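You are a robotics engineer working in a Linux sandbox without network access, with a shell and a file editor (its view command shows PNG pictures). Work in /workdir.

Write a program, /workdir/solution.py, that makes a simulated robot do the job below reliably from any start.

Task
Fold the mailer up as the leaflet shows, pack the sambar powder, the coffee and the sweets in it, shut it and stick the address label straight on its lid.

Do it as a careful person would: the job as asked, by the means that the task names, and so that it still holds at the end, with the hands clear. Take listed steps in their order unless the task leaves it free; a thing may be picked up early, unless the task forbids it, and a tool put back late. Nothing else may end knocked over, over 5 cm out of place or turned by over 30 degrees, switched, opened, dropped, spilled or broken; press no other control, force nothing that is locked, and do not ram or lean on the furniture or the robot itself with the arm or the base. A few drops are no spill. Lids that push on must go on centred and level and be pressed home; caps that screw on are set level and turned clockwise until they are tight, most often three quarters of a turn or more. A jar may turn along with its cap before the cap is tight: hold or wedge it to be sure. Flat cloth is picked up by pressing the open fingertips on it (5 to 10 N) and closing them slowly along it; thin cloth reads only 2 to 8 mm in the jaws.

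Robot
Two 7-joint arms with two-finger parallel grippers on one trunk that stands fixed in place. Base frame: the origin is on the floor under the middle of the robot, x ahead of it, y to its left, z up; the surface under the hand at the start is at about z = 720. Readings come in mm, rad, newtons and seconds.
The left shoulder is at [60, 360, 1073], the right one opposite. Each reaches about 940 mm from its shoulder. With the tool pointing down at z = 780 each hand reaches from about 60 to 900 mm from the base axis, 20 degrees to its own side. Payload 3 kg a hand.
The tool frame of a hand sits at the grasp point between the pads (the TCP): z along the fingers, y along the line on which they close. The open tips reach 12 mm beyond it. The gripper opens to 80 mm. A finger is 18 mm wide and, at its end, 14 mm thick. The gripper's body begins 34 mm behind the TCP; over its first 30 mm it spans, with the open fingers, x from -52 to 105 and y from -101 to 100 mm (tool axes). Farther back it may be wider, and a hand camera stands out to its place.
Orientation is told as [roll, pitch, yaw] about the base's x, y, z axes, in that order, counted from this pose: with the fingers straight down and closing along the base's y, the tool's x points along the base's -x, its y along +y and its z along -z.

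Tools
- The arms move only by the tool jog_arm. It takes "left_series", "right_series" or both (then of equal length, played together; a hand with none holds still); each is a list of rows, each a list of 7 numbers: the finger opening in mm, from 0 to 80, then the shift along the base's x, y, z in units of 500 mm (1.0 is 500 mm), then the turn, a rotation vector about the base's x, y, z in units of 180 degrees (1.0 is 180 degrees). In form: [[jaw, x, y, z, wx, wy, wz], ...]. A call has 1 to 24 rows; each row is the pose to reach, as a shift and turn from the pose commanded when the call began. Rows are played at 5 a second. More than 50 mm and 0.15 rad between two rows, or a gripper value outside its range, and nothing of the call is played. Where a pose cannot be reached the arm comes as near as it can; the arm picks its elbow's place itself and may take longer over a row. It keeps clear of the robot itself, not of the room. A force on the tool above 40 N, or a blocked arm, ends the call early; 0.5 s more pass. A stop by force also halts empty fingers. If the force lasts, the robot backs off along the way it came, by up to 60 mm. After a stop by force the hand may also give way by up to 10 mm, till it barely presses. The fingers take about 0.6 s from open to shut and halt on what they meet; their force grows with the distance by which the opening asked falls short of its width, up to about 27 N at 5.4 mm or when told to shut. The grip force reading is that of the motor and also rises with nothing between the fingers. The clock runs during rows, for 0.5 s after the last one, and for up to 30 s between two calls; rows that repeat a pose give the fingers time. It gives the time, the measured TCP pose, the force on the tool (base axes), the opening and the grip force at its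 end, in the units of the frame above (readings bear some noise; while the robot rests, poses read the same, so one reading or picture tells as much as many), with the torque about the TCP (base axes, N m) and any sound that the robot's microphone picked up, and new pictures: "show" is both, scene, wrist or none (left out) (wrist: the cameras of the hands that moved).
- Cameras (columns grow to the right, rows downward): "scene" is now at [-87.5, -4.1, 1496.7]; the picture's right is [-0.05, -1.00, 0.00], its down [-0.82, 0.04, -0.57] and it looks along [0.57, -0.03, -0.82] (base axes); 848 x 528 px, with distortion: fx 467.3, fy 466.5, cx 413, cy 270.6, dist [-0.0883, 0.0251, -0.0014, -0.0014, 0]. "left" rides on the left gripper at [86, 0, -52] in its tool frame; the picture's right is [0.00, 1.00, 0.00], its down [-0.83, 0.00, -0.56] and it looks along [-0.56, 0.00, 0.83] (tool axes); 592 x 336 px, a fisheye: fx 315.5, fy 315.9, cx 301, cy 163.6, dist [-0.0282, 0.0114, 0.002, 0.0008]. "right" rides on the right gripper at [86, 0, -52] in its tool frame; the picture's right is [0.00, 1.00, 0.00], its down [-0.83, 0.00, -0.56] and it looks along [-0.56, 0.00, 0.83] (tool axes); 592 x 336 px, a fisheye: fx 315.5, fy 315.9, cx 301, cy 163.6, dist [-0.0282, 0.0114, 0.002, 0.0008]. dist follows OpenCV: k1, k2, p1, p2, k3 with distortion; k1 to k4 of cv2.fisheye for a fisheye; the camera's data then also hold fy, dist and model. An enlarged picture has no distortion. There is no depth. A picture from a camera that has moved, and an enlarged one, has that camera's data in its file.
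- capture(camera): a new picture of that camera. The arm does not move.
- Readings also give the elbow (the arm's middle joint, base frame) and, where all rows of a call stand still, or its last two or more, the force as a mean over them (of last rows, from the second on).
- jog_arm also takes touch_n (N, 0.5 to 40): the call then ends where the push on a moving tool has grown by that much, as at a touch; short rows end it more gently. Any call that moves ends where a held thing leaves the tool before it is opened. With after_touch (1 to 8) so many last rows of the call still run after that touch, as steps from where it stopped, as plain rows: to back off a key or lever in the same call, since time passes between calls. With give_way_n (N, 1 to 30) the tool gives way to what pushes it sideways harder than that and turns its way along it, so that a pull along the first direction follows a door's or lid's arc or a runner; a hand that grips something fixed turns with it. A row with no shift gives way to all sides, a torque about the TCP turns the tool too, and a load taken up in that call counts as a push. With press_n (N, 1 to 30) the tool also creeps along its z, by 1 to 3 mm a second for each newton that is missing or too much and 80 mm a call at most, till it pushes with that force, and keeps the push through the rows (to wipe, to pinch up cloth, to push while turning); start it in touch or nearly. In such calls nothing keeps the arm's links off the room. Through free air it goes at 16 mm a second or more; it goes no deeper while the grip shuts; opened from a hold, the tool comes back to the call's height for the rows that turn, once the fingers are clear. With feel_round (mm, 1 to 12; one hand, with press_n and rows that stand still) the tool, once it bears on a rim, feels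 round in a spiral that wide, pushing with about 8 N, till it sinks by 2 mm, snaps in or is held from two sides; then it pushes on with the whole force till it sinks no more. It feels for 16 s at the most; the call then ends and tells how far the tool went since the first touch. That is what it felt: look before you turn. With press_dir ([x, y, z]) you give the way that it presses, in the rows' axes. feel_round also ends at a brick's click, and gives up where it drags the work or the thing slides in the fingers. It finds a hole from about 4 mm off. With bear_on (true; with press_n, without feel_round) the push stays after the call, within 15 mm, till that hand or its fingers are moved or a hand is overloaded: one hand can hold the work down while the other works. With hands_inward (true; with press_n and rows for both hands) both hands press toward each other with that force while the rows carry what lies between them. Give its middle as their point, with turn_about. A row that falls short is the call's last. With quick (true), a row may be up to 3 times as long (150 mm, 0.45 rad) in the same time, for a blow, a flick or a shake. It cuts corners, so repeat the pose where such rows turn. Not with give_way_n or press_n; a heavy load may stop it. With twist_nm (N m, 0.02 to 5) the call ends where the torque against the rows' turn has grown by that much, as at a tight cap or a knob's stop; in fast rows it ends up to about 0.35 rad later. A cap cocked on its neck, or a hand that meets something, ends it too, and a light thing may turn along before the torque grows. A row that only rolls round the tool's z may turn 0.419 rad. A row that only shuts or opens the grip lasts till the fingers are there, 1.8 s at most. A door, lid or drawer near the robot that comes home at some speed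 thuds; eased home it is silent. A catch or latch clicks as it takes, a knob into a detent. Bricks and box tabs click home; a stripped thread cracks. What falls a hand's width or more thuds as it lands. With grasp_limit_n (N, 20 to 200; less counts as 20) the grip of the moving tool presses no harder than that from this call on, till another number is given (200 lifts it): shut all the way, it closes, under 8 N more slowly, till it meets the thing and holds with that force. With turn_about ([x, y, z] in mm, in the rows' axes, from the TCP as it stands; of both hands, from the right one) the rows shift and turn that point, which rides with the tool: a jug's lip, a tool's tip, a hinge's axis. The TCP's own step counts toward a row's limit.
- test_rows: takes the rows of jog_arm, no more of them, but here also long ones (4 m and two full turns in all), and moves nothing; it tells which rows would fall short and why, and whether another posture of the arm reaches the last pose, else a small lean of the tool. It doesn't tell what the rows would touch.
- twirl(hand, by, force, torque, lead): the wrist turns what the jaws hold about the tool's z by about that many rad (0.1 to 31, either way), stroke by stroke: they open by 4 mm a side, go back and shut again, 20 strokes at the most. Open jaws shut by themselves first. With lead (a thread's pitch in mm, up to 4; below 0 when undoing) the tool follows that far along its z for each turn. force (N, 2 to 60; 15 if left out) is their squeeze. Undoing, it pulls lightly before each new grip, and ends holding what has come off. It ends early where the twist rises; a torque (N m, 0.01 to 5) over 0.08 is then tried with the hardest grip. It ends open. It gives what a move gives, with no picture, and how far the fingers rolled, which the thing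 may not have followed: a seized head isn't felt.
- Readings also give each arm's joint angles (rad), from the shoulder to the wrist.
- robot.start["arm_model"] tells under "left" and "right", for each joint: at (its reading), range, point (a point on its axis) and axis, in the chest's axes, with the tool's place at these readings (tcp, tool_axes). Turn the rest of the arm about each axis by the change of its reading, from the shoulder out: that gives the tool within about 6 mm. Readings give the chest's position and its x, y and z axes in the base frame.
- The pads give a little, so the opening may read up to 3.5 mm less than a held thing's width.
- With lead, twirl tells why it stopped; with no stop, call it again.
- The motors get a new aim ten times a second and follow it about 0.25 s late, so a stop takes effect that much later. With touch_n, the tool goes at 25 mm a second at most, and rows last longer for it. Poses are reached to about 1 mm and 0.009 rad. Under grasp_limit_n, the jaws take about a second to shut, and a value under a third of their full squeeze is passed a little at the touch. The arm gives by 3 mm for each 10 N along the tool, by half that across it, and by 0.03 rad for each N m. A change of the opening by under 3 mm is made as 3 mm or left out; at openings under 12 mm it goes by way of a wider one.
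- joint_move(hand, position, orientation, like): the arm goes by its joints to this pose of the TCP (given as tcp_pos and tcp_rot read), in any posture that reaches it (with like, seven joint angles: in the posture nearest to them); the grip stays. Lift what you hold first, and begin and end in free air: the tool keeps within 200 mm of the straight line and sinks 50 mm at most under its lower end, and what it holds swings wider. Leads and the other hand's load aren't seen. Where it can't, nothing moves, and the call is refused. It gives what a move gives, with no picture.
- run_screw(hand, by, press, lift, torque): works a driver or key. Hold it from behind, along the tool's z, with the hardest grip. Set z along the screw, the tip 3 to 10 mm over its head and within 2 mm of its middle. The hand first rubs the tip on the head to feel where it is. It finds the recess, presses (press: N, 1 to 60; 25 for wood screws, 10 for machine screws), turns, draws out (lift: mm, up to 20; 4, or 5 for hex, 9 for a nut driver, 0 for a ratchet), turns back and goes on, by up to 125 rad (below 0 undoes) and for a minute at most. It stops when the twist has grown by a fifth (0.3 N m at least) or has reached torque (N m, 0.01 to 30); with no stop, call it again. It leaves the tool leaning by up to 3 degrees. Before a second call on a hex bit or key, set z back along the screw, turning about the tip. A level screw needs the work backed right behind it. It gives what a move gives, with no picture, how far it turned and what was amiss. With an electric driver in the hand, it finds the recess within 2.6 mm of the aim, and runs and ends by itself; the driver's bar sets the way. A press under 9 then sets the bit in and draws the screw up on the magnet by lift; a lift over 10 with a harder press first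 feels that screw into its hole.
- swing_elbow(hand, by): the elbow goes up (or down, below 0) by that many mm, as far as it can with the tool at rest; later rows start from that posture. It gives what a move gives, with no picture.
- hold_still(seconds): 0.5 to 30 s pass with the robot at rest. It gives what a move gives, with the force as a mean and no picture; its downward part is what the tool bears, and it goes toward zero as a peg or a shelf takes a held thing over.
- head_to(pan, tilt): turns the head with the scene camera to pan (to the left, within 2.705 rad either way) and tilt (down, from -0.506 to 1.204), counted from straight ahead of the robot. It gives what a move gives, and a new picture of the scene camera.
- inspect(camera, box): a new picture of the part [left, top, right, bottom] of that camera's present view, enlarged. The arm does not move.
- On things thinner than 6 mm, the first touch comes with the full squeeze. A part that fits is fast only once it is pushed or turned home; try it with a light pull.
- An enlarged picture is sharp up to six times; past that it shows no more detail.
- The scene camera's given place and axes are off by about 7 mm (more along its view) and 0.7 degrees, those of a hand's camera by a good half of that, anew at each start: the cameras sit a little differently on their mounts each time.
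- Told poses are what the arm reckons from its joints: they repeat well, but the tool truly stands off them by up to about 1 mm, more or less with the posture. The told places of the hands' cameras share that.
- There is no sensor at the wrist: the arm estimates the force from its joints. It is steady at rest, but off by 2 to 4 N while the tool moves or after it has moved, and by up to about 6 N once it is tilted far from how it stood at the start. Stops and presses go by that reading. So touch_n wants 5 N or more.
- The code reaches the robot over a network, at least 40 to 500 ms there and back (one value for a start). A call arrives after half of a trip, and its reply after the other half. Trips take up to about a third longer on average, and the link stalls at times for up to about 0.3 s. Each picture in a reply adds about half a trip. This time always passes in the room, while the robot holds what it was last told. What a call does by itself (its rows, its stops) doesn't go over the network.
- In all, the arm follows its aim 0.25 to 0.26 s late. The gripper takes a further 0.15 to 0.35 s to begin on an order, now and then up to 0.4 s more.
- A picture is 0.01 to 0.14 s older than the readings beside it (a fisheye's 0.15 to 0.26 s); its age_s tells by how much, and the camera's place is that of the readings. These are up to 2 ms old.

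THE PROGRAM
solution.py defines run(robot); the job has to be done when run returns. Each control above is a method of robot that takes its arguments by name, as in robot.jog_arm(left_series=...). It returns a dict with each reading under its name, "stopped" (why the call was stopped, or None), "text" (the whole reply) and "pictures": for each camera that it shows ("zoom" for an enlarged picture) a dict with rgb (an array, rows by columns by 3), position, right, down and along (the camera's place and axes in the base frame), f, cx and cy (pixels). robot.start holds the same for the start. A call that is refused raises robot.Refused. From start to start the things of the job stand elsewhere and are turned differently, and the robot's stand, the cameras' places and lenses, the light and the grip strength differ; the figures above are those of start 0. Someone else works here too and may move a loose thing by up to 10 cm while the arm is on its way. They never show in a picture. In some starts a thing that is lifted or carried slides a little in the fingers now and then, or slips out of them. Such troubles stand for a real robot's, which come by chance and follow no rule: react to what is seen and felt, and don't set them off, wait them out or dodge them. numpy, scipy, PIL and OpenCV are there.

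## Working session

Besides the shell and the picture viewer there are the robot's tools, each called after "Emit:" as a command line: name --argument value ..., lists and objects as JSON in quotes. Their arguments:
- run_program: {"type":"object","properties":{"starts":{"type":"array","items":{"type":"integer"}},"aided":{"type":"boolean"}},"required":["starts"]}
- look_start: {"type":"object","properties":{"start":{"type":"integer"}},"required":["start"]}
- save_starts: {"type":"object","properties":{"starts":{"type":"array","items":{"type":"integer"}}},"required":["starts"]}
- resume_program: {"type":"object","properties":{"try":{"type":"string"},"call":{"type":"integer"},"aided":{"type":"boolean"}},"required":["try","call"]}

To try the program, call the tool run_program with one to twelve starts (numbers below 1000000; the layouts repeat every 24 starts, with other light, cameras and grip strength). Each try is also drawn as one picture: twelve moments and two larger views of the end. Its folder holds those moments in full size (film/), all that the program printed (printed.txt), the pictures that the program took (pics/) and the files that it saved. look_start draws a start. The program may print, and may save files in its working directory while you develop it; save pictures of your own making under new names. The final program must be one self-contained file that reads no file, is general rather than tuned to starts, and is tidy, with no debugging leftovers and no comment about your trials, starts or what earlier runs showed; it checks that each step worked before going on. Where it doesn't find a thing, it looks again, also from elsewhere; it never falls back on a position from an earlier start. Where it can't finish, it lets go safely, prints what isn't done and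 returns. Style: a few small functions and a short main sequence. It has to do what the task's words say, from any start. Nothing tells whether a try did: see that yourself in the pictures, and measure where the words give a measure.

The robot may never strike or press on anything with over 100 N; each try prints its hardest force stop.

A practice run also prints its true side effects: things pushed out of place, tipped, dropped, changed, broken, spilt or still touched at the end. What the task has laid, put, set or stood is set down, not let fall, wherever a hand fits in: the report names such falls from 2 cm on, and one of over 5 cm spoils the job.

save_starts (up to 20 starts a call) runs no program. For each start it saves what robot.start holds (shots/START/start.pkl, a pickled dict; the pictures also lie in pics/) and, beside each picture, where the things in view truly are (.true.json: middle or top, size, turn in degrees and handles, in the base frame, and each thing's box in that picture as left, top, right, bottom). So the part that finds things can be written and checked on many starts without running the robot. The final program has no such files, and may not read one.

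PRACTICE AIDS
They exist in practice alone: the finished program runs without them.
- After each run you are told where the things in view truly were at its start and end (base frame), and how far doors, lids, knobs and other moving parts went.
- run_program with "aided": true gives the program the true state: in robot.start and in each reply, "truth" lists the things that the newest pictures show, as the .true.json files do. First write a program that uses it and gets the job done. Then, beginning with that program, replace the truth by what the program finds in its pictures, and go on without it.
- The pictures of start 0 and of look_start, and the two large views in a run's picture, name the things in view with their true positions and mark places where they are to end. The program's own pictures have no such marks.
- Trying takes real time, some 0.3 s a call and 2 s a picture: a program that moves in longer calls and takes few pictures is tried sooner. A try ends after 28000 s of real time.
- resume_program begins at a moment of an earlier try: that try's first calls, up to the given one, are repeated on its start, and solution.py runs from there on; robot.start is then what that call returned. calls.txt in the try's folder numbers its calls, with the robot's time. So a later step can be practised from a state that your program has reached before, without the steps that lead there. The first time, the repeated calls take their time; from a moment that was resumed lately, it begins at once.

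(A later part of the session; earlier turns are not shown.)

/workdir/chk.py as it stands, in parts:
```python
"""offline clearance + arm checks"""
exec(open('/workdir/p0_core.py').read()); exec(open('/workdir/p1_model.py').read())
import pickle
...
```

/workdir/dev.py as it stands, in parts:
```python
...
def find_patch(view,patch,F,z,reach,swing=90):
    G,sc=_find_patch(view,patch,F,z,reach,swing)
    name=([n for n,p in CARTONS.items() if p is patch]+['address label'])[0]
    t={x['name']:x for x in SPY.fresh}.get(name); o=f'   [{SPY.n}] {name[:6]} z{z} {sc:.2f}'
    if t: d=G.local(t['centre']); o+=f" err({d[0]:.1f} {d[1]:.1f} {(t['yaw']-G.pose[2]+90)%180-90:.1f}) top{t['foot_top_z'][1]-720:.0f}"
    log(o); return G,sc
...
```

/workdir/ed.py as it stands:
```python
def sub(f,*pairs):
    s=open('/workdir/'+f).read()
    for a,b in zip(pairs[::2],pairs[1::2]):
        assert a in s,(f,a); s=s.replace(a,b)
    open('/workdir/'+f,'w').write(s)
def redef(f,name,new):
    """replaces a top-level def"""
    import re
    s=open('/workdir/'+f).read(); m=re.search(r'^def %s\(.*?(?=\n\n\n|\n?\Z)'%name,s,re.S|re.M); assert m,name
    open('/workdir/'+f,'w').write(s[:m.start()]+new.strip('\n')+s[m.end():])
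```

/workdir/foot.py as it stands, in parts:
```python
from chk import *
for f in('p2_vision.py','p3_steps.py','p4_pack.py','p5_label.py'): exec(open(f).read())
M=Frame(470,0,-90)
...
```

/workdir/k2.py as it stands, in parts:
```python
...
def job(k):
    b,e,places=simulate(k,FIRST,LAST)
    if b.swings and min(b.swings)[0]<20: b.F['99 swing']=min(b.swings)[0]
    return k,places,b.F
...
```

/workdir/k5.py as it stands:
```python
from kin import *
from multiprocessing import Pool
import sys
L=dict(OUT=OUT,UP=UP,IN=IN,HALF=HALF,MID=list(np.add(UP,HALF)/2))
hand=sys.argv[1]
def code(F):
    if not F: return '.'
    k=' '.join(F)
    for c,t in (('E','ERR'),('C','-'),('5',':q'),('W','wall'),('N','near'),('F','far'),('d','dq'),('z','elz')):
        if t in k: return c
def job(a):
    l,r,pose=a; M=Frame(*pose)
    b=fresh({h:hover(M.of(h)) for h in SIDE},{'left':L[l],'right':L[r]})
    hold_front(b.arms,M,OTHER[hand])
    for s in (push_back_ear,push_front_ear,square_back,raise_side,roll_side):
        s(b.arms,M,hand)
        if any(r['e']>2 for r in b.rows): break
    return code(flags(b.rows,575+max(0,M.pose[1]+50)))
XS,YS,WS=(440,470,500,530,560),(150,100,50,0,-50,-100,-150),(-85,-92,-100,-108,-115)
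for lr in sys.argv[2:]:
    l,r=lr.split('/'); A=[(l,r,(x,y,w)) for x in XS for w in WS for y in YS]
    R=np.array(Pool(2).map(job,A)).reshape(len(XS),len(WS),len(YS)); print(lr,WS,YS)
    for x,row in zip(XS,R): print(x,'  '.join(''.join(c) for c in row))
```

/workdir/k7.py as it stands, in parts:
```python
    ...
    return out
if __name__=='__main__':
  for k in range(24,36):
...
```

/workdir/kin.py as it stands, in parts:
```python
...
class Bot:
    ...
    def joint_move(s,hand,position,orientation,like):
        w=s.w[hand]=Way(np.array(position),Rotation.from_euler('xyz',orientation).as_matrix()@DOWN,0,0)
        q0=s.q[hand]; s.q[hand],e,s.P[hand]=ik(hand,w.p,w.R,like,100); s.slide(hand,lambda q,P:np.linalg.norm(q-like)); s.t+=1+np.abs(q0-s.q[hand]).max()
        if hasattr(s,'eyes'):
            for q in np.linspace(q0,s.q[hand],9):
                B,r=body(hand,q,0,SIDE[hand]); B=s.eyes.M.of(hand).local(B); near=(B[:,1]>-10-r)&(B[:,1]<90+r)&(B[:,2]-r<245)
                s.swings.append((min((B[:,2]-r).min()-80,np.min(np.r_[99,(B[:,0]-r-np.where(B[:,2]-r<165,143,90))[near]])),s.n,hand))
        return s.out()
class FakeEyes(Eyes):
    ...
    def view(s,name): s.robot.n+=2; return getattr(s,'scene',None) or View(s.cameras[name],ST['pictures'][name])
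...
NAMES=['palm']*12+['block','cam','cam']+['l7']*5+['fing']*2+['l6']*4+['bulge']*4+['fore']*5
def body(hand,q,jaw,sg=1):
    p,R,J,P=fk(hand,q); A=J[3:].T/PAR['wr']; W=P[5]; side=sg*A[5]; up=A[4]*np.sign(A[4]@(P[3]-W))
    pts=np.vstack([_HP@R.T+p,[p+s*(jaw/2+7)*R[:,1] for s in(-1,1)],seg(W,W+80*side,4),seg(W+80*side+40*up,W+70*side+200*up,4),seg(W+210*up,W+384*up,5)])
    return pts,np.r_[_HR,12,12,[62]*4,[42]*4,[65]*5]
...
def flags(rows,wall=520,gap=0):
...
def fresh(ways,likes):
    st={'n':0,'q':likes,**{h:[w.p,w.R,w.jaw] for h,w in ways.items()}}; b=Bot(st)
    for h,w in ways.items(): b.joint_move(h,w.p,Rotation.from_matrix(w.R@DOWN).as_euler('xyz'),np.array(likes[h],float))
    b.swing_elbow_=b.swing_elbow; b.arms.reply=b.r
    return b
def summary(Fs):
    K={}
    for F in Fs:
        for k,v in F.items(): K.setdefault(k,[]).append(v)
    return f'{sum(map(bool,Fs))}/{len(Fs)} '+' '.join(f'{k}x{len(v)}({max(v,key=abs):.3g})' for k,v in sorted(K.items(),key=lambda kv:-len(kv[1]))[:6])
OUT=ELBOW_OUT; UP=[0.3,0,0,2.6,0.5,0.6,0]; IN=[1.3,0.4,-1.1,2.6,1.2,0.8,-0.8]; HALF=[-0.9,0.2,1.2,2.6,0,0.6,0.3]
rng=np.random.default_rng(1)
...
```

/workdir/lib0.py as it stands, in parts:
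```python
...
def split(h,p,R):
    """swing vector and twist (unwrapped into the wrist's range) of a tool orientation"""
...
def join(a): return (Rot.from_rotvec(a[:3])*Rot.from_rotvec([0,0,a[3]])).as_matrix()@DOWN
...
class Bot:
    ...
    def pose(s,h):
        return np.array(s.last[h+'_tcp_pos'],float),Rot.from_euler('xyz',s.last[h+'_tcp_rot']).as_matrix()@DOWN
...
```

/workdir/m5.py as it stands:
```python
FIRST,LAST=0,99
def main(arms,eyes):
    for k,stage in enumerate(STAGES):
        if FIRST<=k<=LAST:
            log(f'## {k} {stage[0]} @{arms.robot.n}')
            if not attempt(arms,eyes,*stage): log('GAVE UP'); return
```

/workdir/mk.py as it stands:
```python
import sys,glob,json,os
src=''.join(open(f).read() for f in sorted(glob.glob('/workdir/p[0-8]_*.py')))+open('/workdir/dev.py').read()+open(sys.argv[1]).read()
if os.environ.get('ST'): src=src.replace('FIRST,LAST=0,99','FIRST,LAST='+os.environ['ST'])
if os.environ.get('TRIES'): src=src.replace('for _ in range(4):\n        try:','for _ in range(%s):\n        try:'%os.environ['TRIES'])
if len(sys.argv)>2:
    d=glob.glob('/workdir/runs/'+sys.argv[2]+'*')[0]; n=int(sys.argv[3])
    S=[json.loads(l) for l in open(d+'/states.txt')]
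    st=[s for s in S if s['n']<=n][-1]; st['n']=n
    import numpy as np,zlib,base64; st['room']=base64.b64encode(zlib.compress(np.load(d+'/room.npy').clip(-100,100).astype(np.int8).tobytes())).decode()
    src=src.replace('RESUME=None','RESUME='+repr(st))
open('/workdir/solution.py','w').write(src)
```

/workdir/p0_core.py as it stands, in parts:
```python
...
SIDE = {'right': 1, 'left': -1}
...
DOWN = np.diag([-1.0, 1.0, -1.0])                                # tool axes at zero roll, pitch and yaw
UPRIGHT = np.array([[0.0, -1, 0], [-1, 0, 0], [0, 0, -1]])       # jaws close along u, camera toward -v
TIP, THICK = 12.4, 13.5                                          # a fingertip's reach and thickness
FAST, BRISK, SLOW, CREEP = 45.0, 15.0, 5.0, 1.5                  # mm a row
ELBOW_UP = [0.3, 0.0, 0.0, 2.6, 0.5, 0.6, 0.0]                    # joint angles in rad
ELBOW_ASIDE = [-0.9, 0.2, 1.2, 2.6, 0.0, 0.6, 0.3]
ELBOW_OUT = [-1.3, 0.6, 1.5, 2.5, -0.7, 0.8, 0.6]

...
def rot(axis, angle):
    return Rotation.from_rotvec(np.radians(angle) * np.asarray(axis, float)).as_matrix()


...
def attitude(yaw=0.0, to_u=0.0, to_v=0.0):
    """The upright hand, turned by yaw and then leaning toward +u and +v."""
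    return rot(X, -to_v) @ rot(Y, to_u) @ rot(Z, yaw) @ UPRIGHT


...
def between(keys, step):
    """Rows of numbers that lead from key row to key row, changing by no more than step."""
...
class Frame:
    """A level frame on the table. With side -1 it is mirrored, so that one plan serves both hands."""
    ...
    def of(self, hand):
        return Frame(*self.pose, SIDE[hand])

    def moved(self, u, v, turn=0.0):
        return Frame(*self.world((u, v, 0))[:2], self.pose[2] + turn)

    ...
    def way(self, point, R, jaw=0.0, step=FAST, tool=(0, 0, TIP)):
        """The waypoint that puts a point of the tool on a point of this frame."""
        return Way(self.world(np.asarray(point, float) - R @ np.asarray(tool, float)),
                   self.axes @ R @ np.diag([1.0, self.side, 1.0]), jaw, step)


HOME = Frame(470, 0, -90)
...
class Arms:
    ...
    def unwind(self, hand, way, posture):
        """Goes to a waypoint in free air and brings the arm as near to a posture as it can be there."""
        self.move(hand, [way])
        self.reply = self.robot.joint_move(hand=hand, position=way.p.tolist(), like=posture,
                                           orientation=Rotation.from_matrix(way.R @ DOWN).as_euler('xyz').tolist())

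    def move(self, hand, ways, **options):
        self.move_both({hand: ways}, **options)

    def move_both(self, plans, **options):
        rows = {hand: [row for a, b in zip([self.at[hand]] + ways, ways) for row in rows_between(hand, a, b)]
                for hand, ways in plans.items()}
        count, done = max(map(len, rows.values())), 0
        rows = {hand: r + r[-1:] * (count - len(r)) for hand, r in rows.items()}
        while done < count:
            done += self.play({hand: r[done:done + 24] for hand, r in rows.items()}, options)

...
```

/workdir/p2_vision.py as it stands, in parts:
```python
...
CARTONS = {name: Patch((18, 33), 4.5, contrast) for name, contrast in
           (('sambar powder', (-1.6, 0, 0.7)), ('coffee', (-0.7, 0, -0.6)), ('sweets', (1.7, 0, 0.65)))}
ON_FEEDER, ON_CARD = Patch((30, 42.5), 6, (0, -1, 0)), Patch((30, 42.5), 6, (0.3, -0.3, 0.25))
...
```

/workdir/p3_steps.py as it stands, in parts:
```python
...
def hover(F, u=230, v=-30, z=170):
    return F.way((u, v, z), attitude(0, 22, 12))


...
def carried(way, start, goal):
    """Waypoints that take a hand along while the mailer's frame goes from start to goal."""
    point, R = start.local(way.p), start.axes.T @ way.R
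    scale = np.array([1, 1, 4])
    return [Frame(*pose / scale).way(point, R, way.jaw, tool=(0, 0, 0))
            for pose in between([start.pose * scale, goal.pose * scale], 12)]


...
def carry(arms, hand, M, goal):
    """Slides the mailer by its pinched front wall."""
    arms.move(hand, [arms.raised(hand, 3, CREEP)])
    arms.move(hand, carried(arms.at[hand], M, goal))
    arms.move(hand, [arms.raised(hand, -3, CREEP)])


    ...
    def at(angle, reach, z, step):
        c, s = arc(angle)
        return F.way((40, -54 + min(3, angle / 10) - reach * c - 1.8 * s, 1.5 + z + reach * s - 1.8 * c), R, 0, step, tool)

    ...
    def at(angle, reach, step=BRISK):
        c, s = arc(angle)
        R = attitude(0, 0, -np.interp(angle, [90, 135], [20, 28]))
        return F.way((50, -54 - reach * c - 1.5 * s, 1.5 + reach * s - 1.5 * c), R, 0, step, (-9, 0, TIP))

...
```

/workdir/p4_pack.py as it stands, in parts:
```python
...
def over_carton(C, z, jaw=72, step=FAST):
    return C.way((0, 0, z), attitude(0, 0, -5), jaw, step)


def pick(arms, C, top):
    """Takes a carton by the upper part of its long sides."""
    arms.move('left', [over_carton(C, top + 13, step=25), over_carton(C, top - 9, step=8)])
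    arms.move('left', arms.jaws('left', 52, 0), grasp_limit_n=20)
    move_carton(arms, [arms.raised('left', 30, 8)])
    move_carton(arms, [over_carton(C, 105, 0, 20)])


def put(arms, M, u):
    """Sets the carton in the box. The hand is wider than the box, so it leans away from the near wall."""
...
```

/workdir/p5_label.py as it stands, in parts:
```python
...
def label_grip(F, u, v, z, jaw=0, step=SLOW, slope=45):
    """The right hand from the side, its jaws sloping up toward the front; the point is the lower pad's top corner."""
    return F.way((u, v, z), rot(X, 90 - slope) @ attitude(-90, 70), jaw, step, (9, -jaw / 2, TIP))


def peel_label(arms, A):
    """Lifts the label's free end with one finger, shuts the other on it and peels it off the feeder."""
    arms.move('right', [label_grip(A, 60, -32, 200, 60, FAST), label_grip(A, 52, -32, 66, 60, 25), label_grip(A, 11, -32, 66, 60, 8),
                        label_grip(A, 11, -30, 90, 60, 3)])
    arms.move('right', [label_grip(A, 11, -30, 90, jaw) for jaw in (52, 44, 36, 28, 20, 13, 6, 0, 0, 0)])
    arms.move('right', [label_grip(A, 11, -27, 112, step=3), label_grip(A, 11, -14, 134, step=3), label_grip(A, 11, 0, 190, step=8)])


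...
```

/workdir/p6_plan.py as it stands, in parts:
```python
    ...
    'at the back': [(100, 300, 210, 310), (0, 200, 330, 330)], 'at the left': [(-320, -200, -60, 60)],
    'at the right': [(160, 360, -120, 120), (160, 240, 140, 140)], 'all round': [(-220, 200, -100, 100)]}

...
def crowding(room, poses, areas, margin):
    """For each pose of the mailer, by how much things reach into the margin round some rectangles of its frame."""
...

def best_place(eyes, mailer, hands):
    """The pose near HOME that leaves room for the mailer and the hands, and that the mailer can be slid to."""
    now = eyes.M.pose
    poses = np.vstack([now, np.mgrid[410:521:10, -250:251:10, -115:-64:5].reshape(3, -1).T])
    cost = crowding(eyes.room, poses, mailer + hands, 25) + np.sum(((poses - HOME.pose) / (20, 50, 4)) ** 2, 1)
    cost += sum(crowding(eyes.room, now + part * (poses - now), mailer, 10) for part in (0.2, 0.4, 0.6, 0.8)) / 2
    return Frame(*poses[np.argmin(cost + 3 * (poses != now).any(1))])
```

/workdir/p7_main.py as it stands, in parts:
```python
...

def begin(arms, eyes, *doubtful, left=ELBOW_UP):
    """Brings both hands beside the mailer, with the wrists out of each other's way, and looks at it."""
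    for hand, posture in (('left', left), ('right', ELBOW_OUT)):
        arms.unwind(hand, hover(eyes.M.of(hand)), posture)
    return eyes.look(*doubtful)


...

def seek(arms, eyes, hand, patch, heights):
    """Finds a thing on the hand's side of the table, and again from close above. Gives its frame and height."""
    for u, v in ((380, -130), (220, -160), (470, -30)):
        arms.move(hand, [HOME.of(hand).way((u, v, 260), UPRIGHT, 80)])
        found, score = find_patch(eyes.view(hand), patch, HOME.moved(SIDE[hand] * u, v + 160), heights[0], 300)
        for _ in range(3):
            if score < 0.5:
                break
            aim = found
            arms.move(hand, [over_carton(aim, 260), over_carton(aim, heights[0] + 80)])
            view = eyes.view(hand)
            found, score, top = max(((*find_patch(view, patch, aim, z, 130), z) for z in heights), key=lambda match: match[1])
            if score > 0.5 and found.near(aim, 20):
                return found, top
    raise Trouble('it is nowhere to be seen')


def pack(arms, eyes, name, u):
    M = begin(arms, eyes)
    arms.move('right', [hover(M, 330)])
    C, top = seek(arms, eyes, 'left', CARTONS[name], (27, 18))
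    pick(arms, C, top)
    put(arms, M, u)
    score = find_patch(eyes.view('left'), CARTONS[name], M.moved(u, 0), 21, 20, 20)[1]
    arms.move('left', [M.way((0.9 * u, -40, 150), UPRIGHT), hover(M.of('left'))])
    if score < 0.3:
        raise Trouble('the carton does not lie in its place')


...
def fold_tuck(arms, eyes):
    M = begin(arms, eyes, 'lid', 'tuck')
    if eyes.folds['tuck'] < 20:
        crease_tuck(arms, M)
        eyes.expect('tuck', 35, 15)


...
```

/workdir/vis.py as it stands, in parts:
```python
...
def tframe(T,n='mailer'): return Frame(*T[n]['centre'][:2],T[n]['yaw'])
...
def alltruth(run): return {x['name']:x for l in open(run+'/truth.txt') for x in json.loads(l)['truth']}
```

```bash
cd /workdir && export OMP_NUM_THREADS=1 && cat > k8.py <<'E'
from kin import *
from multiprocessing import Pool
import sys
def lg(F,u,v,z,jaw=0,step=SLOW,slope=45,lean=70): return F.way((u,v,z),rot(X,90-slope)@attitude(-90,lean),jaw,step,(9,-jaw/2,TIP))
def job(a):
    k,like,lean=a; T=alltruth(f'runs/069_start{k}'); A=tframe(T,'address label'); g=lambda *a,**k:lg(A,*a,lean=lean,**k)
    b=fresh({'left':hover(HOME.of('left'),330),'right':g(40,30,170,60)},{'left':UP,'right':like}); a=b.arms; q0=b.q['right']
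    a.move('right',[g(55,-32,120,60,25),g(52,-32,66,60,25),g(11,-32,66,60,8),g(11,-30,90,60,3),g(11,-30,90),g(11,-27,112),g(11,-14,134),g(11,30,170)])
    M=Frame(480,max(-50,A.pose[1]+250),-92); a.move('right',[lg(M.moved(20,-3),11,-6,190,0,25,lean=lean)]+[lg(M.moved(20,-3),11,v,z,0,10,s,lean) for v,z,s in((-6,130,45),(-12,106,76),(-62,100,76))])
    low=min((body('right',r['q'],0,1)[0][:,2]-body('right',r['q'],0,1)[1])[15:][np.array(NAMES[15:])!='fing'].min() for r in b.rows)-720
    F=flags(b.rows); return f"{k}:{max(r['q'][3] for r in b.rows):.2f}/{low:.0f}"+''.join(' '+n.split(':')[1]+f'{v:.0f}' for n,v in F.items() if 'near' not in n)
for like in ([0.6,1.0,-1.2,2.5,1.6,2.0,-0.8],[1.3,1.3,-1.5,2.6,1.8,2.5,-1.0],[-1.7,1.5,1.1,2.6,2.5,0,-2.1],[-1.7,1.5,1.1,2.6,-0.5,0,1],UP):
  for lean in(70,78):
    print(like,lean,' | '.join(Pool(2).map(job,[(k,like,lean) for k in range(24,36)])))
E
python3 k8.py 2>&1 | tail -14
```

```text
[0.6, 1.0, -1.2, 2.5, 1.6, 2.0, -0.8] 70 24:2.71/69 | 25:2.65/69 | 26:2.64/69 | 27:3.04/23 q53 | 28:2.67/69 | 29:2.66/69 | 30:2.69/69 | 31:2.92/69 | 32:2.96/69 | 33:2.65/69 | 34:2.65/69 | 35:2.85/69
[0.6, 1.0, -1.2, 2.5, 1.6, 2.0, -0.8] 78 24:2.63/56 | 25:2.60/56 | 26:2.59/56 | 27:3.04/-67 dq1 elz953 q53 ERR2 | 28:2.60/56 | 29:2.61/56 | 30:2.61/56 | 31:2.82/56 | 32:2.88/56 | 33:2.60/56 | 34:2.59/56 | 35:2.76/56
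[1.3, 1.3, -1.5, 2.6, 1.8, 2.5, -1.0] 70 24:2.74/69 | 25:2.69/69 | 26:2.69/69 | 27:3.04/23 dq2 q53 | 28:2.71/69 | 29:2.70/69 | 30:2.73/69 | 31:2.95/69 | 32:2.99/69 | 33:2.69/69 | 34:2.69/69 | 35:2.88/69
[1.3, 1.3, -1.5, 2.6, 1.8, 2.5, -1.0] 78 24:2.67/56 | 25:2.63/56 | 26:2.63/56 | 27:3.04/-67 dq1 elz953 q53 ERR2 | 28:2.64/56 | 29:2.64/56 | 30:2.65/56 | 31:2.85/56 | 32:2.91/56 | 33:2.63/56 | 34:2.63/56 | 35:2.80/56
[-1.7, 1.5, 1.1, 2.6, 2.5, 0, -2.1] 70 24:2.27/-9 q53 ERR63 | 25:2.26/-6 ERR199 | 26:2.25/-13 ERR117 | 27:2.98/5 q53 | 28:2.26/16 q53 ERR146 | 29:2.25/-10 ERR290 | 30:2.42/-2 q53 ERR102 | 31:2.51/-27 q53 ERR41 | 32:2.61/15 q53 | 33:2.30/9 q53 ERR126 | 34:2.25/-11 ERR74 | 35:2.46/-11 q53
[-1.7, 1.5, 1.1, 2.6, 2.5, 0, -2.1] 78 24:2.22/-32 ERR100 | 25:2.14/-21 ERR222 | 26:2.14/-28 q53 ERR142 | 27:2.88/-67 dq1 elz953 q53 ERR2 | 28:2.26/-28 ERR186 | 29:2.15/-21 ERR308 | 30:2.43/-38 ERR146 | 31:2.51/-40 ERR86 | 32:2.45/-46 q53 ERR10 | 33:2.31/-32 ERR167 | 34:2.15/-25 q53 ERR99 | 35:2.32/-49 q53 ERR5
[-1.7, 1.5, 1.1, 2.6, -0.5, 0, 1] 70 24:2.78/69 | 25:2.72/69 | 26:2.72/69 | 27:3.04/62 ERR34 | 28:2.75/69 | 29:2.72/69 | 30:2.78/69 | 31:3.00/69 q13 | 32:2.99/69 | 33:2.72/69 | 34:2.72/69 | 35:2.91/69
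[-1.7, 1.5, 1.1, 2.6, -0.5, 0, 1] 78 24:2.72/56 | 25:2.68/56 | 26:2.68/56 | 27:3.04/21 ERR2 | 28:2.68/56 | 29:2.68/56 | 30:2.70/56 | 31:2.92/56 q13 | 32:2.93/15 dq1 ERR5 | 33:2.68/56 | 34:2.68/56 | 35:2.84/56 ERR5
[0.3, 0, 0, 2.6, 0.5, 0.6, 0] 70 24:2.67/69 | 25:2.60/69 | 26:2.60/69 | 27:3.04/23 q53 | 28:2.64/69 | 29:2.60/69 | 30:2.67/69 | 31:2.90/69 | 32:2.91/69 | 33:2.61/69 | 34:2.62/69 | 35:2.81/69
[0.3, 0, 0, 2.6, 0.5, 0.6, 0] 78 24:2.61/56 | 25:2.55/56 | 26:2.55/56 | 27:3.04/-67 dq1 elz953 q53 ERR2 | 28:2.57/56 | 29:2.55/56 | 30:2.59/56 | 31:2.81/56 | 32:2.84/56 | 33:2.55/56 | 34:2.56/56 | 35:2.73/56
```

```bash
cd /workdir && export OMP_NUM_THREADS=1 && cat > k9.py <<'E'
from kin import *
from multiprocessing import Pool
import sys
CS=[]
for k in range(24,36):
    T=alltruth(f'runs/069_start{k}'); ym=T['mailer']['centre'][1]
    for n,u in zip(CARTONS,(46,-46,0)):
        G=tframe(T,n); CS.append((k,Frame(*G.pose[:2],(G.pose[2]-90)%180-180),u,Frame(480,ym,-92)))
def job(a):
    (k,C,u,M),like,lo=a
    b=fresh({'left':hover(M.of('left')),'right':hover(M,330)},{'left':like,'right':OUT}); a=b.arms
    a.move('left',[HOME.of('left').way(lo[:3],attitude(0,0,lo[3]),80)])
    a.move('left',[over_carton(C,27+80)]); pick(a,C,27); put(a,M,u); a.move('left',[M.way((0.9 * u, -40, 150), UPRIGHT), hover(M.of('left'))])
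    F=flags(b.rows,575+max(0,M.pose[1]+50)); return F
if __name__=='__main__':
  print(sorted((C.pose.round().astype(int).tolist() for _,C,_,_ in CS),key=lambda p:np.hypot(p[0]-60,p[1]-360))[:8])
  for like in (UP,IN,[0.8,0.3,-0.6,2.6,1.0,0.6,-0.5],[1.5,0.7,-1.3,2.6,1.5,1.0,-0.8],HALF):
    for lo in((380,-130,260,0),(380,-70,260,20)):
      print(like,lo,summary(Pool(2).map(job,[(c,like,lo) for c in CS])))
E
python3 k9.py 2>&1 | tail -14
```

```text
[[339, 309, -138], [354, 314, -47], [364, 361, -86], [353, 446, -82], [374, 379, -117], [342, 530, -78], [406, 361, -142], [407, 458, -113]]
[0.3, 0, 0, 2.6, 0.5, 0.6, 0] (380, -130, 260, 0) 36/36 job.l:nearx36(3.04) pick.l:nearx6(3.04) pick.l:dqx5(1.47) job.l:dqx4(0.649) pick.l:q3x4(2.86) put.l:q1x3(2.86)
[0.3, 0, 0, 2.6, 0.5, 0.6, 0] (380, -70, 260, 20) 6/36 job.l:nearx6(3.04) pick.l:nearx6(3.04) pick.l:dqx5(1.47) job.l:dqx4(0.765) put.l:nearx4(2.99) pick.l:q3x3(2.86)
[1.3, 0.4, -1.1, 2.6, 1.2, 0.8, -0.8] (380, -130, 260, 0) 17/36 job.l:dqx9(0.709) job.l:nearx6(3.04) pick.l:dqx4(0.743) put.l:q1x2(2.86) job.l:wallx2(648) job.l:q1x1(2.82)
[1.3, 0.4, -1.1, 2.6, 1.2, 0.8, -0.8] (380, -70, 260, 20) 8/36 pick.l:dqx4(0.759) job.l:dqx3(0.626) put.l:q1x2(2.86) job.l:wallx2(648) pick.l:nearx2(3.04) job.l:q1x1(2.82)
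[0.8, 0.3, -0.6, 2.6, 1.0, 0.6, -0.5] (380, -130, 260, 0) 25/36 job.l:nearx25(3.04) pick.l:dqx7(1.47) pick.l:nearx6(3.04) job.l:dqx5(0.89) pick.l:q3x3(2.86) put.l:q1x3(2.86)
[0.8, 0.3, -0.6, 2.6, 1.0, 0.6, -0.5] (380, -70, 260, 20) 10/36 pick.l:dqx7(1.47) job.l:nearx6(3.04) pick.l:nearx6(3.04) pick.l:q3x4(2.86) put.l:nearx3(2.99) put.l:q1x3(2.86)
[1.5, 0.7, -1.3, 2.6, 1.5, 1.0, -0.8] (380, -130, 260, 0) 4/36 job.l:nearx4(3.02) pick.l:nearx1(3)
[1.5, 0.7, -1.3, 2.6, 1.5, 1.0, -0.8] (380, -70, 260, 20) 1/36 job.l:nearx1(3) pick.l:nearx1(3)
[-0.9, 0.2, 1.2, 2.6, 0, 0.6, 0.3] (380, -130, 260, 0) 20/36 put.l:q3x10(2.86) pick.l:q3x7(2.86) job.l:nearx6(3.04) pick.l:dqx5(1.7) pick.l:nearx5(3.04) job.l:dqx5(1.05)
[-0.9, 0.2, 1.2, 2.6, 0, 0.6, 0.3] (380, -70, 260, 20) 16/36 put.l:q3x6(2.86) pick.l:nearx5(3.04) pick.l:q3x4(2.86) job.l:nearx4(3.04) pick.l:dqx4(1.63) job.l:dqx3(0.768)
```

```bash
cd /workdir && export OMP_NUM_THREADS=1 && python3 - <<'E'
from ed import *
sub('p0_core.py','ELBOW_OUT = [','ELBOW_IN = [1.5, 0.8, -1.35, 2.6, 1.6, 1.05, -0.8]\nELBOW_OUT = [')
redef('p6_plan.py','best_place','''
def best_place(eyes, mailer, hands):
    """The pose in easy reach that leaves room for the mailer and the hands, and that the mailer can be slid to."""
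    now = eyes.M.pose
    poses = np.vstack([now, np.mgrid[440:531:10, -200:201:10, -108:-74:3].reshape(3, -1).T])
    x, y, yaw = poses.T
    cost = ((x - 488) / 12) ** 2 + ((y + 20) / 35) ** 2 + ((yaw + 92 + y / 20) / 2.5) ** 2 + 3 * (poses != now).any(1)
    cost += sum(crowding(eyes.room, now + part * (poses - now), mailer, 10) for part in (0.2, 0.4, 0.6, 0.8)) / 2
    return Frame(*poses[np.argmin(cost + crowding(eyes.room, poses, mailer + hands, 25))])
''')
sub('p6_plan.py',"'all round': [(-220, 200, -100, 100)]","'all round': [(-200, 160, -100, 100)]")
sub('p7_main.py','''    M = begin(arms, eyes)
    arms.move('right', [hover(M, 330)])''','''    M = begin(arms, eyes, left=ELBOW_IN)
    arms.move('right', [hover(M, 330)])''',
'''    for u, v in ((380, -130), (220, -160), (470, -30)):
        arms.move(hand, [HOME.of(hand).way((u, v, 260), UPRIGHT, 80)])
        found, score = find_patch(eyes.view(hand), patch, HOME.moved(SIDE[hand] * u, v + 160), heights[0], 300)''',
'''    for u, v in ((380, -50), (220, -80), (470, 40)):
        arms.move(hand, [HOME.of(hand).way((u, v, 260), attitude(0, 0, 20), 80)])
        found, score = find_patch(eyes.view(hand), patch, HOME.moved(SIDE[hand] * u, v + 70), heights[0], 300)''',
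'[over_carton(aim, 260), over_carton(aim, heights[0] + 80)]','[over_carton(aim, heights[0] + 80)]',
'''def begin(arms, eyes, *doubtful, left=ELBOW_UP):''','''def begin(arms, eyes, *doubtful, left=ELBOW_UP, right=ELBOW_OUT):''',"('right', ELBOW_OUT))","('right', right))",
'''    M = begin(arms, eyes)
    A, _ = seek(arms, eyes, 'right', ON_FEEDER, (75,))
    peel_label(arms, A)
    goal = M.moved(20, -3)''','''    M = begin(arms, eyes, right=ELBOW_IN)
    A, _ = seek(arms, eyes, 'right', ON_FEEDER, (75,))
    askew = max(0, -104 - A.pose[2])
    peel_label(arms, A.moved(11, -30, askew).moved(-11, 30))
    goal = M.moved(20, -3).moved(11, -30, askew).moved(-11, 30)''')
sub('p5_label.py','label_grip(A, 60, -32, 200, 60, FAST), label_grip(A, 52','label_grip(A, 40, 30, 170, 60, FAST), label_grip(A, 55, -32, 120, 60, 25), label_grip(A, 52','label_grip(A, 11, 0, 190, step=8)','label_grip(A, 11, 25, 180, step=8)')
sub('k2.py',"b.F['99 swing']=min(b.swings)[0]","b.F['99 swing '+min(b.swings)[2]+str(min(b.swings)[1]//30*30)]=min(b.swings)[0]")
E
time python3 k2.py 2>&1 | tail -5;  python3 - <<'E' 2>&1 | tail -14
import sys; sys.argv=['k2']
import k2
from multiprocessing import Pool
k2.FIRST,k2.LAST=1,5
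for k,p,F in Pool(2).map(k2.job,range(24,36)): print(k,*p)
E
```

```text
2 crease_front.r:dq 24:1.25 25:0.952 26:0.612 27:0.529 28:0.952 +6 | 2 crease_front.r:block-cam 24:-7.14 25:-7.14 26:-7.14 27:-7.14 28:-7.14 +7 | 2 pry_front.r:dq 31:0.514 | 4 push_back_ear.l:l7-l6 27:-25.1 32:-7.5 | 4 push_back_ear.l:ERR 28:3.55 | 5 carry.l:palm-l7 27:-35.5 | 5 push_back_ear.r:palm-l7 27:-26.1 | 5 push_back_ear.r:ERR 32:3.38 | 8 seek.l:near 31:2.99 | 8 pick.l:near 31:2.99 | 11 crease_tuck.r:ERR 31:4.72 32:4.72 | 11 crease_tuck.r:dq 35:0.784 | 13 peel_label.r:near 27:3.04 31:3.04 | 13 peel_label.r:q1 27:2.86 | 13 peel_label.r:ERR 27:2.84 | 13 seek.r:near 31:3.04 | 99 swing right420 24:-144 25:-144 26:-145 27:-144 28:-145 +7 | 24 [ 520 -100  -96] [ 530  -90 -105] [ 490 -110  -87]
25 [470 -80 -87] [ 470 -100  -84] [ 490 -100  -87]
26 [490  40 -93] [490  40 -96] [490 -30 -90]
27 [450 140 -99] [510 110 -99] [490  50 -96]
28 [470 -80 -87] [ 460 -100  -81] [490 -80 -87]
29 [490 -30 -90] [490 -70 -87] [490 -30 -90]
30 [490  50 -96] [520  30 -90] [490 -20 -90]
31 [440 -40 -90] [490 -60 -90] [490  40 -93]
32 [480 120 -99] [490 110 -96] [490  40 -93]
33 [470  60 -99] [500  60 -96] [490 -20 -90]
34 [500 -20 -90] [450 -80 -93] [490 -30 -90]
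35 [480  90 -96] [ 530   80 -105] [490  10 -93]
real	0m18.151s
user	0m30.493s
sys	0m4.405s
```

```bash
cd /workdir && export OMP_NUM_THREADS=1 && python3 - <<'E'
from ed import *
sub('p0_core.py','''        self.reply = self.robot.joint_move(hand=hand, position=way.p.tolist(), like=posture,
                                           orientation=Rotation.from_matrix(way.R @ DOWN).as_euler('xyz').tolist())''',
'''        for like in between([self.reply[hand + '_joint angles'], posture], 1.0)[1:]:
            self.reply = self.robot.joint_move(hand=hand, position=way.p.tolist(), like=like.tolist(),
                                               orientation=Rotation.from_matrix(way.R @ DOWN).as_euler('xyz').tolist())''')
sub('p3_steps.py','arms.move(hand, carried(arms.at[hand], M, goal))','arms.move_both({each: carried(arms.at[each], M, goal) for each in SIDE})')
sub('p7_main.py','right=ELBOW_IN','right=ELBOW_UP',"""begin(arms, eyes, 'lid', 'tuck')
    if""","""begin(arms, eyes, 'lid', 'tuck', right=ELBOW_UP)
    if""")
sub('k5.py','L=dict(','L=dict(OUT2=[-1.3,0.85,1.5,2.5,-1.0,0.9,0.8],H2=[-0.75,0.17,1.05,2.6,0.05,0.6,0.27],')
E
python3 k6.py 11 2>&1 | tail -7; python3 k5.py left HALF/OUT2 H2/OUT2 2>&1 | tail -12;  python3 k5.py right HALF/OUT2 2>&1 | tail -12; python3 k2.py 5 13 2>&1 | tail -5
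```

```text
(-70, -80, -90, -100, -110) (150, 100, 50, 0, -50, -100, -150)
fold the tuck flap 30/175 crease_tuck.r:nearx12(3.04) unwind.l:nearx11(3.04) unwind.r:nearx11(3.04) crease_tuck.r:ERRx10(21.4) crease_tuck.r:q5x6(2.86) crease_tuck.r:dqx5(1.5)
410 NNNNN..  .NN....  .......  ....N..  EEEEEEN
440 NNNN...  .......  .......  .......  EENNNNN
470 .......  .......  .......  .......  EE.....
500 .......  .......  .......  .......  E......
530 .......  .......  .......  .......  E......
HALF/OUT2 (-85, -92, -100, -108, -115) (150, 100, 50, 0, -50, -100, -150)
440 EEEEEE.  EEEE...  C......  CC..NNN  CC.NNEE
470 EEEE...  C......  CC.....  C.....E  C...NNE
500 C......  C......  C.....E  .....FE  C....EE
530 C......  C.....E  .....EE  ....FEE  ....EEE
560 C.....E  .....EE  ....EEE  ...FEEE  ..FEEEE
H2/OUT2 (-85, -92, -100, -108, -115) (150, 100, 50, 0, -50, -100, -150)
440 EEEEEEE  EEEEdE.  CCCCC..  CCCCNNN  CCCCNEE
470 EEEEdE.  CCCCE..  CCCC...  CCC...E  CCC.NNE
500 CCCCE..  CCCCC..  CCC...E  CCC..FE  CC...EE
530 CCEE...  CCC...E  CC...EE  CC..FEE  CC..EEE
560 CCC...E  CC...EE  C...EEE  C..FEEE  C.FEEEE
HALF/OUT2 (-85, -92, -100, -108, -115) (150, 100, 50, 0, -50, -100, -150)
440 C......  C......  ......N  EE..NNN  EEEEEEE
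470 .......  .......  .......  EE....N  EEEENNN
500 F......  .......  .......  .......  EEE....
530 EF.....  F......  .......  .......  EE.....
560 EEF....  EF.....  F......  .......  EE.....
5 push_back_ear.r:ERR 32:3.38 | 8 seek.l:near 31:2.99 | 8 pick.l:near 31:2.99 | 13 peel_label.r:near 27:3.04 30:3.03 31:3.04 | 13 peel_label.r:dq 27:0.616 | 13 peel_label.r:ERR 27:5.49 | 13 seek.r:near 30:3.04 31:3.04 | 13 seek.r:dq 30:0.76 31:1.25 | 13 label.r:ERR 31:5.06 | 99 swing left240 24:8.3 25:7.9 26:10.1 28:4.59 29:9.79 +3 | 99 swing right420 27:16.8 35:17.7 | 
```

```bash
cd /workdir && export OMP_NUM_THREADS=1 && python3 - <<'E'
from ed import *
sub('k5.py','L=dict(','L=dict(H3=[-1.0,0.26,1.3,2.6,-0.1,0.6,0.35],H4=[-1.3,0.45,1.5,2.6,-0.1,0.65,0.25],H5=[-1.3,0.55,1.5,2.6,-0.25,0.65,0.35],')
E
python3 k5.py left H3/OUT H4/OUT H5/OUT 2>&1 | tail -18
```

```text
H3/OUT (-85, -92, -100, -108, -115) (150, 100, 50, 0, -50, -100, -150)
440 .EEEEE.  EEEE...  .......  ...NNNN  ..NNNEE
470 EEEE...  .......  .......  ......E  ...NNNE
500 .......  .......  ......E  .....FE  .....EE
530 .......  ......E  .....EE  ....FEE  ....EEE
560 ......E  .....EE  ....EEE  ...FEEE  ..FEEEE
H4/OUT (-85, -92, -100, -108, -115) (150, 100, 50, 0, -50, -100, -150)
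440 EEEEEE.  EEEE...  .......  ...NNNN  ..NNNEE
470 EEEE...  d......  .......  ......E  ...NNNE
500 .......  .......  ......E  .....FE  .....EE
530 .......  ......E  .....EE  ....FEE  ....EEE
560 ......E  .....EE  ....EEE  ...FEEE  ..FEEEE
H5/OUT (-85, -92, -100, -108, -115) (150, 100, 50, 0, -50, -100, -150)
440 ..EEEE.  .EEE...  .d.....  ...NNNN  ..NNNEE
470 EEEE...  dd.....  .......  ......E  ...NNNE
500 d......  .......  ......E  .....FE  .....EE
530 .......  ......E  .....EE  ....FEE  ....EEE
560 ......E  .....EE  ....EEE  ...FEEE  ..FEEEE
```

```bash
cd /workdir && export OMP_NUM_THREADS=1 && python3 - <<'E'
from ed import *
sub('p0_core.py','[-0.9, 0.2, 1.2, 2.6, 0.0, 0.6, 0.3]','[-1.0, 0.26, 1.3, 2.6, -0.1, 0.6, 0.35]')
sub('kin.py','HALF=[-0.9,0.2,1.2,2.6,0,0.6,0.3]','HALF=ELBOW_ASIDE')
sub('p7_main.py','def seek(arms, eyes, hand, patch, heights):','def seek(arms, eyes, hand, patch, heights, approach):',
 '[over_carton(aim, heights[0] + 80)]','approach(aim)',"CARTONS[name], (27, 18))","CARTONS[name], (27, 18), lambda C: [over_carton(C, 105)])",
 "ON_FEEDER, (75,))","ON_FEEDER, (75,), beside_label)",
 '''    askew = max(0, -104 - A.pose[2])
    peel_label(arms, A.moved(11, -30, askew).moved(-11, 30))
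    goal = M.moved(20, -3).moved(11, -30, askew).moved(-11, 30)''','''    peel_label(arms, within_reach(A))
    goal = M.moved(20, -3).moved(11, -30, within_reach(A).pose[2] - A.pose[2]).moved(-11, 30)''')
sub('p5_label.py','def peel_label','''def within_reach(A):
    """The label's frame, turned about the place of the grip as far as the arm needs it to be."""
    return A.moved(11, -30, max(0, -102 - A.pose[2])).moved(-11, 30)


def beside_label(A):
    return [label_grip(within_reach(A), *point, 60, FAST) for point in ((60, 110, 220), (85, -10, 135))]


def peel_label''','label_grip(A, 40, 30, 170, 60, FAST), label_grip(A, 55, -32, 120, 60, 25)','label_grip(A, 55, -32, 110, 60, 25)')
E
python3 k2.py 13 13 2>&1 | tail -5; python3 k2.py 4 5 2>&1 | tail -5
```

```text
13 seek.r:near 27:3.04 | 13 seek.r:ERR 27:4.17 | 99 swing right420 26:19.4 27:16.8 29:19.4 34:19.4 35:17.7 | 4 push_back_ear.l:ERR 28:3.55 | 5 push_back_ear.r:ERR 32:3.38 | 
```

```bash
cd /workdir && export OMP_NUM_THREADS=1 && python3 - <<'E'
from ed import *
sub('p5_label.py','(85, -10, 135)','(70, 10, 130)','-102 - A','-100 - A')
E
python3 k2.py 13 13 2>&1 | tail -5
TRIES=2 python3 mk.py m5.py && python3 fake.py 2>&1 | tail -3
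```

```text
13 seek.r:near 27:2.97 | 13 peel_label.r:near 27:3.04 | 13 label.r:near 27:2.97 | 99 swing right420 26:19.4 27:16.8 29:19.4 34:19.4 35:17.7 | fold the tuck flap True 585 367
shut the lid True 633 390
stick the label on True 707 438
```

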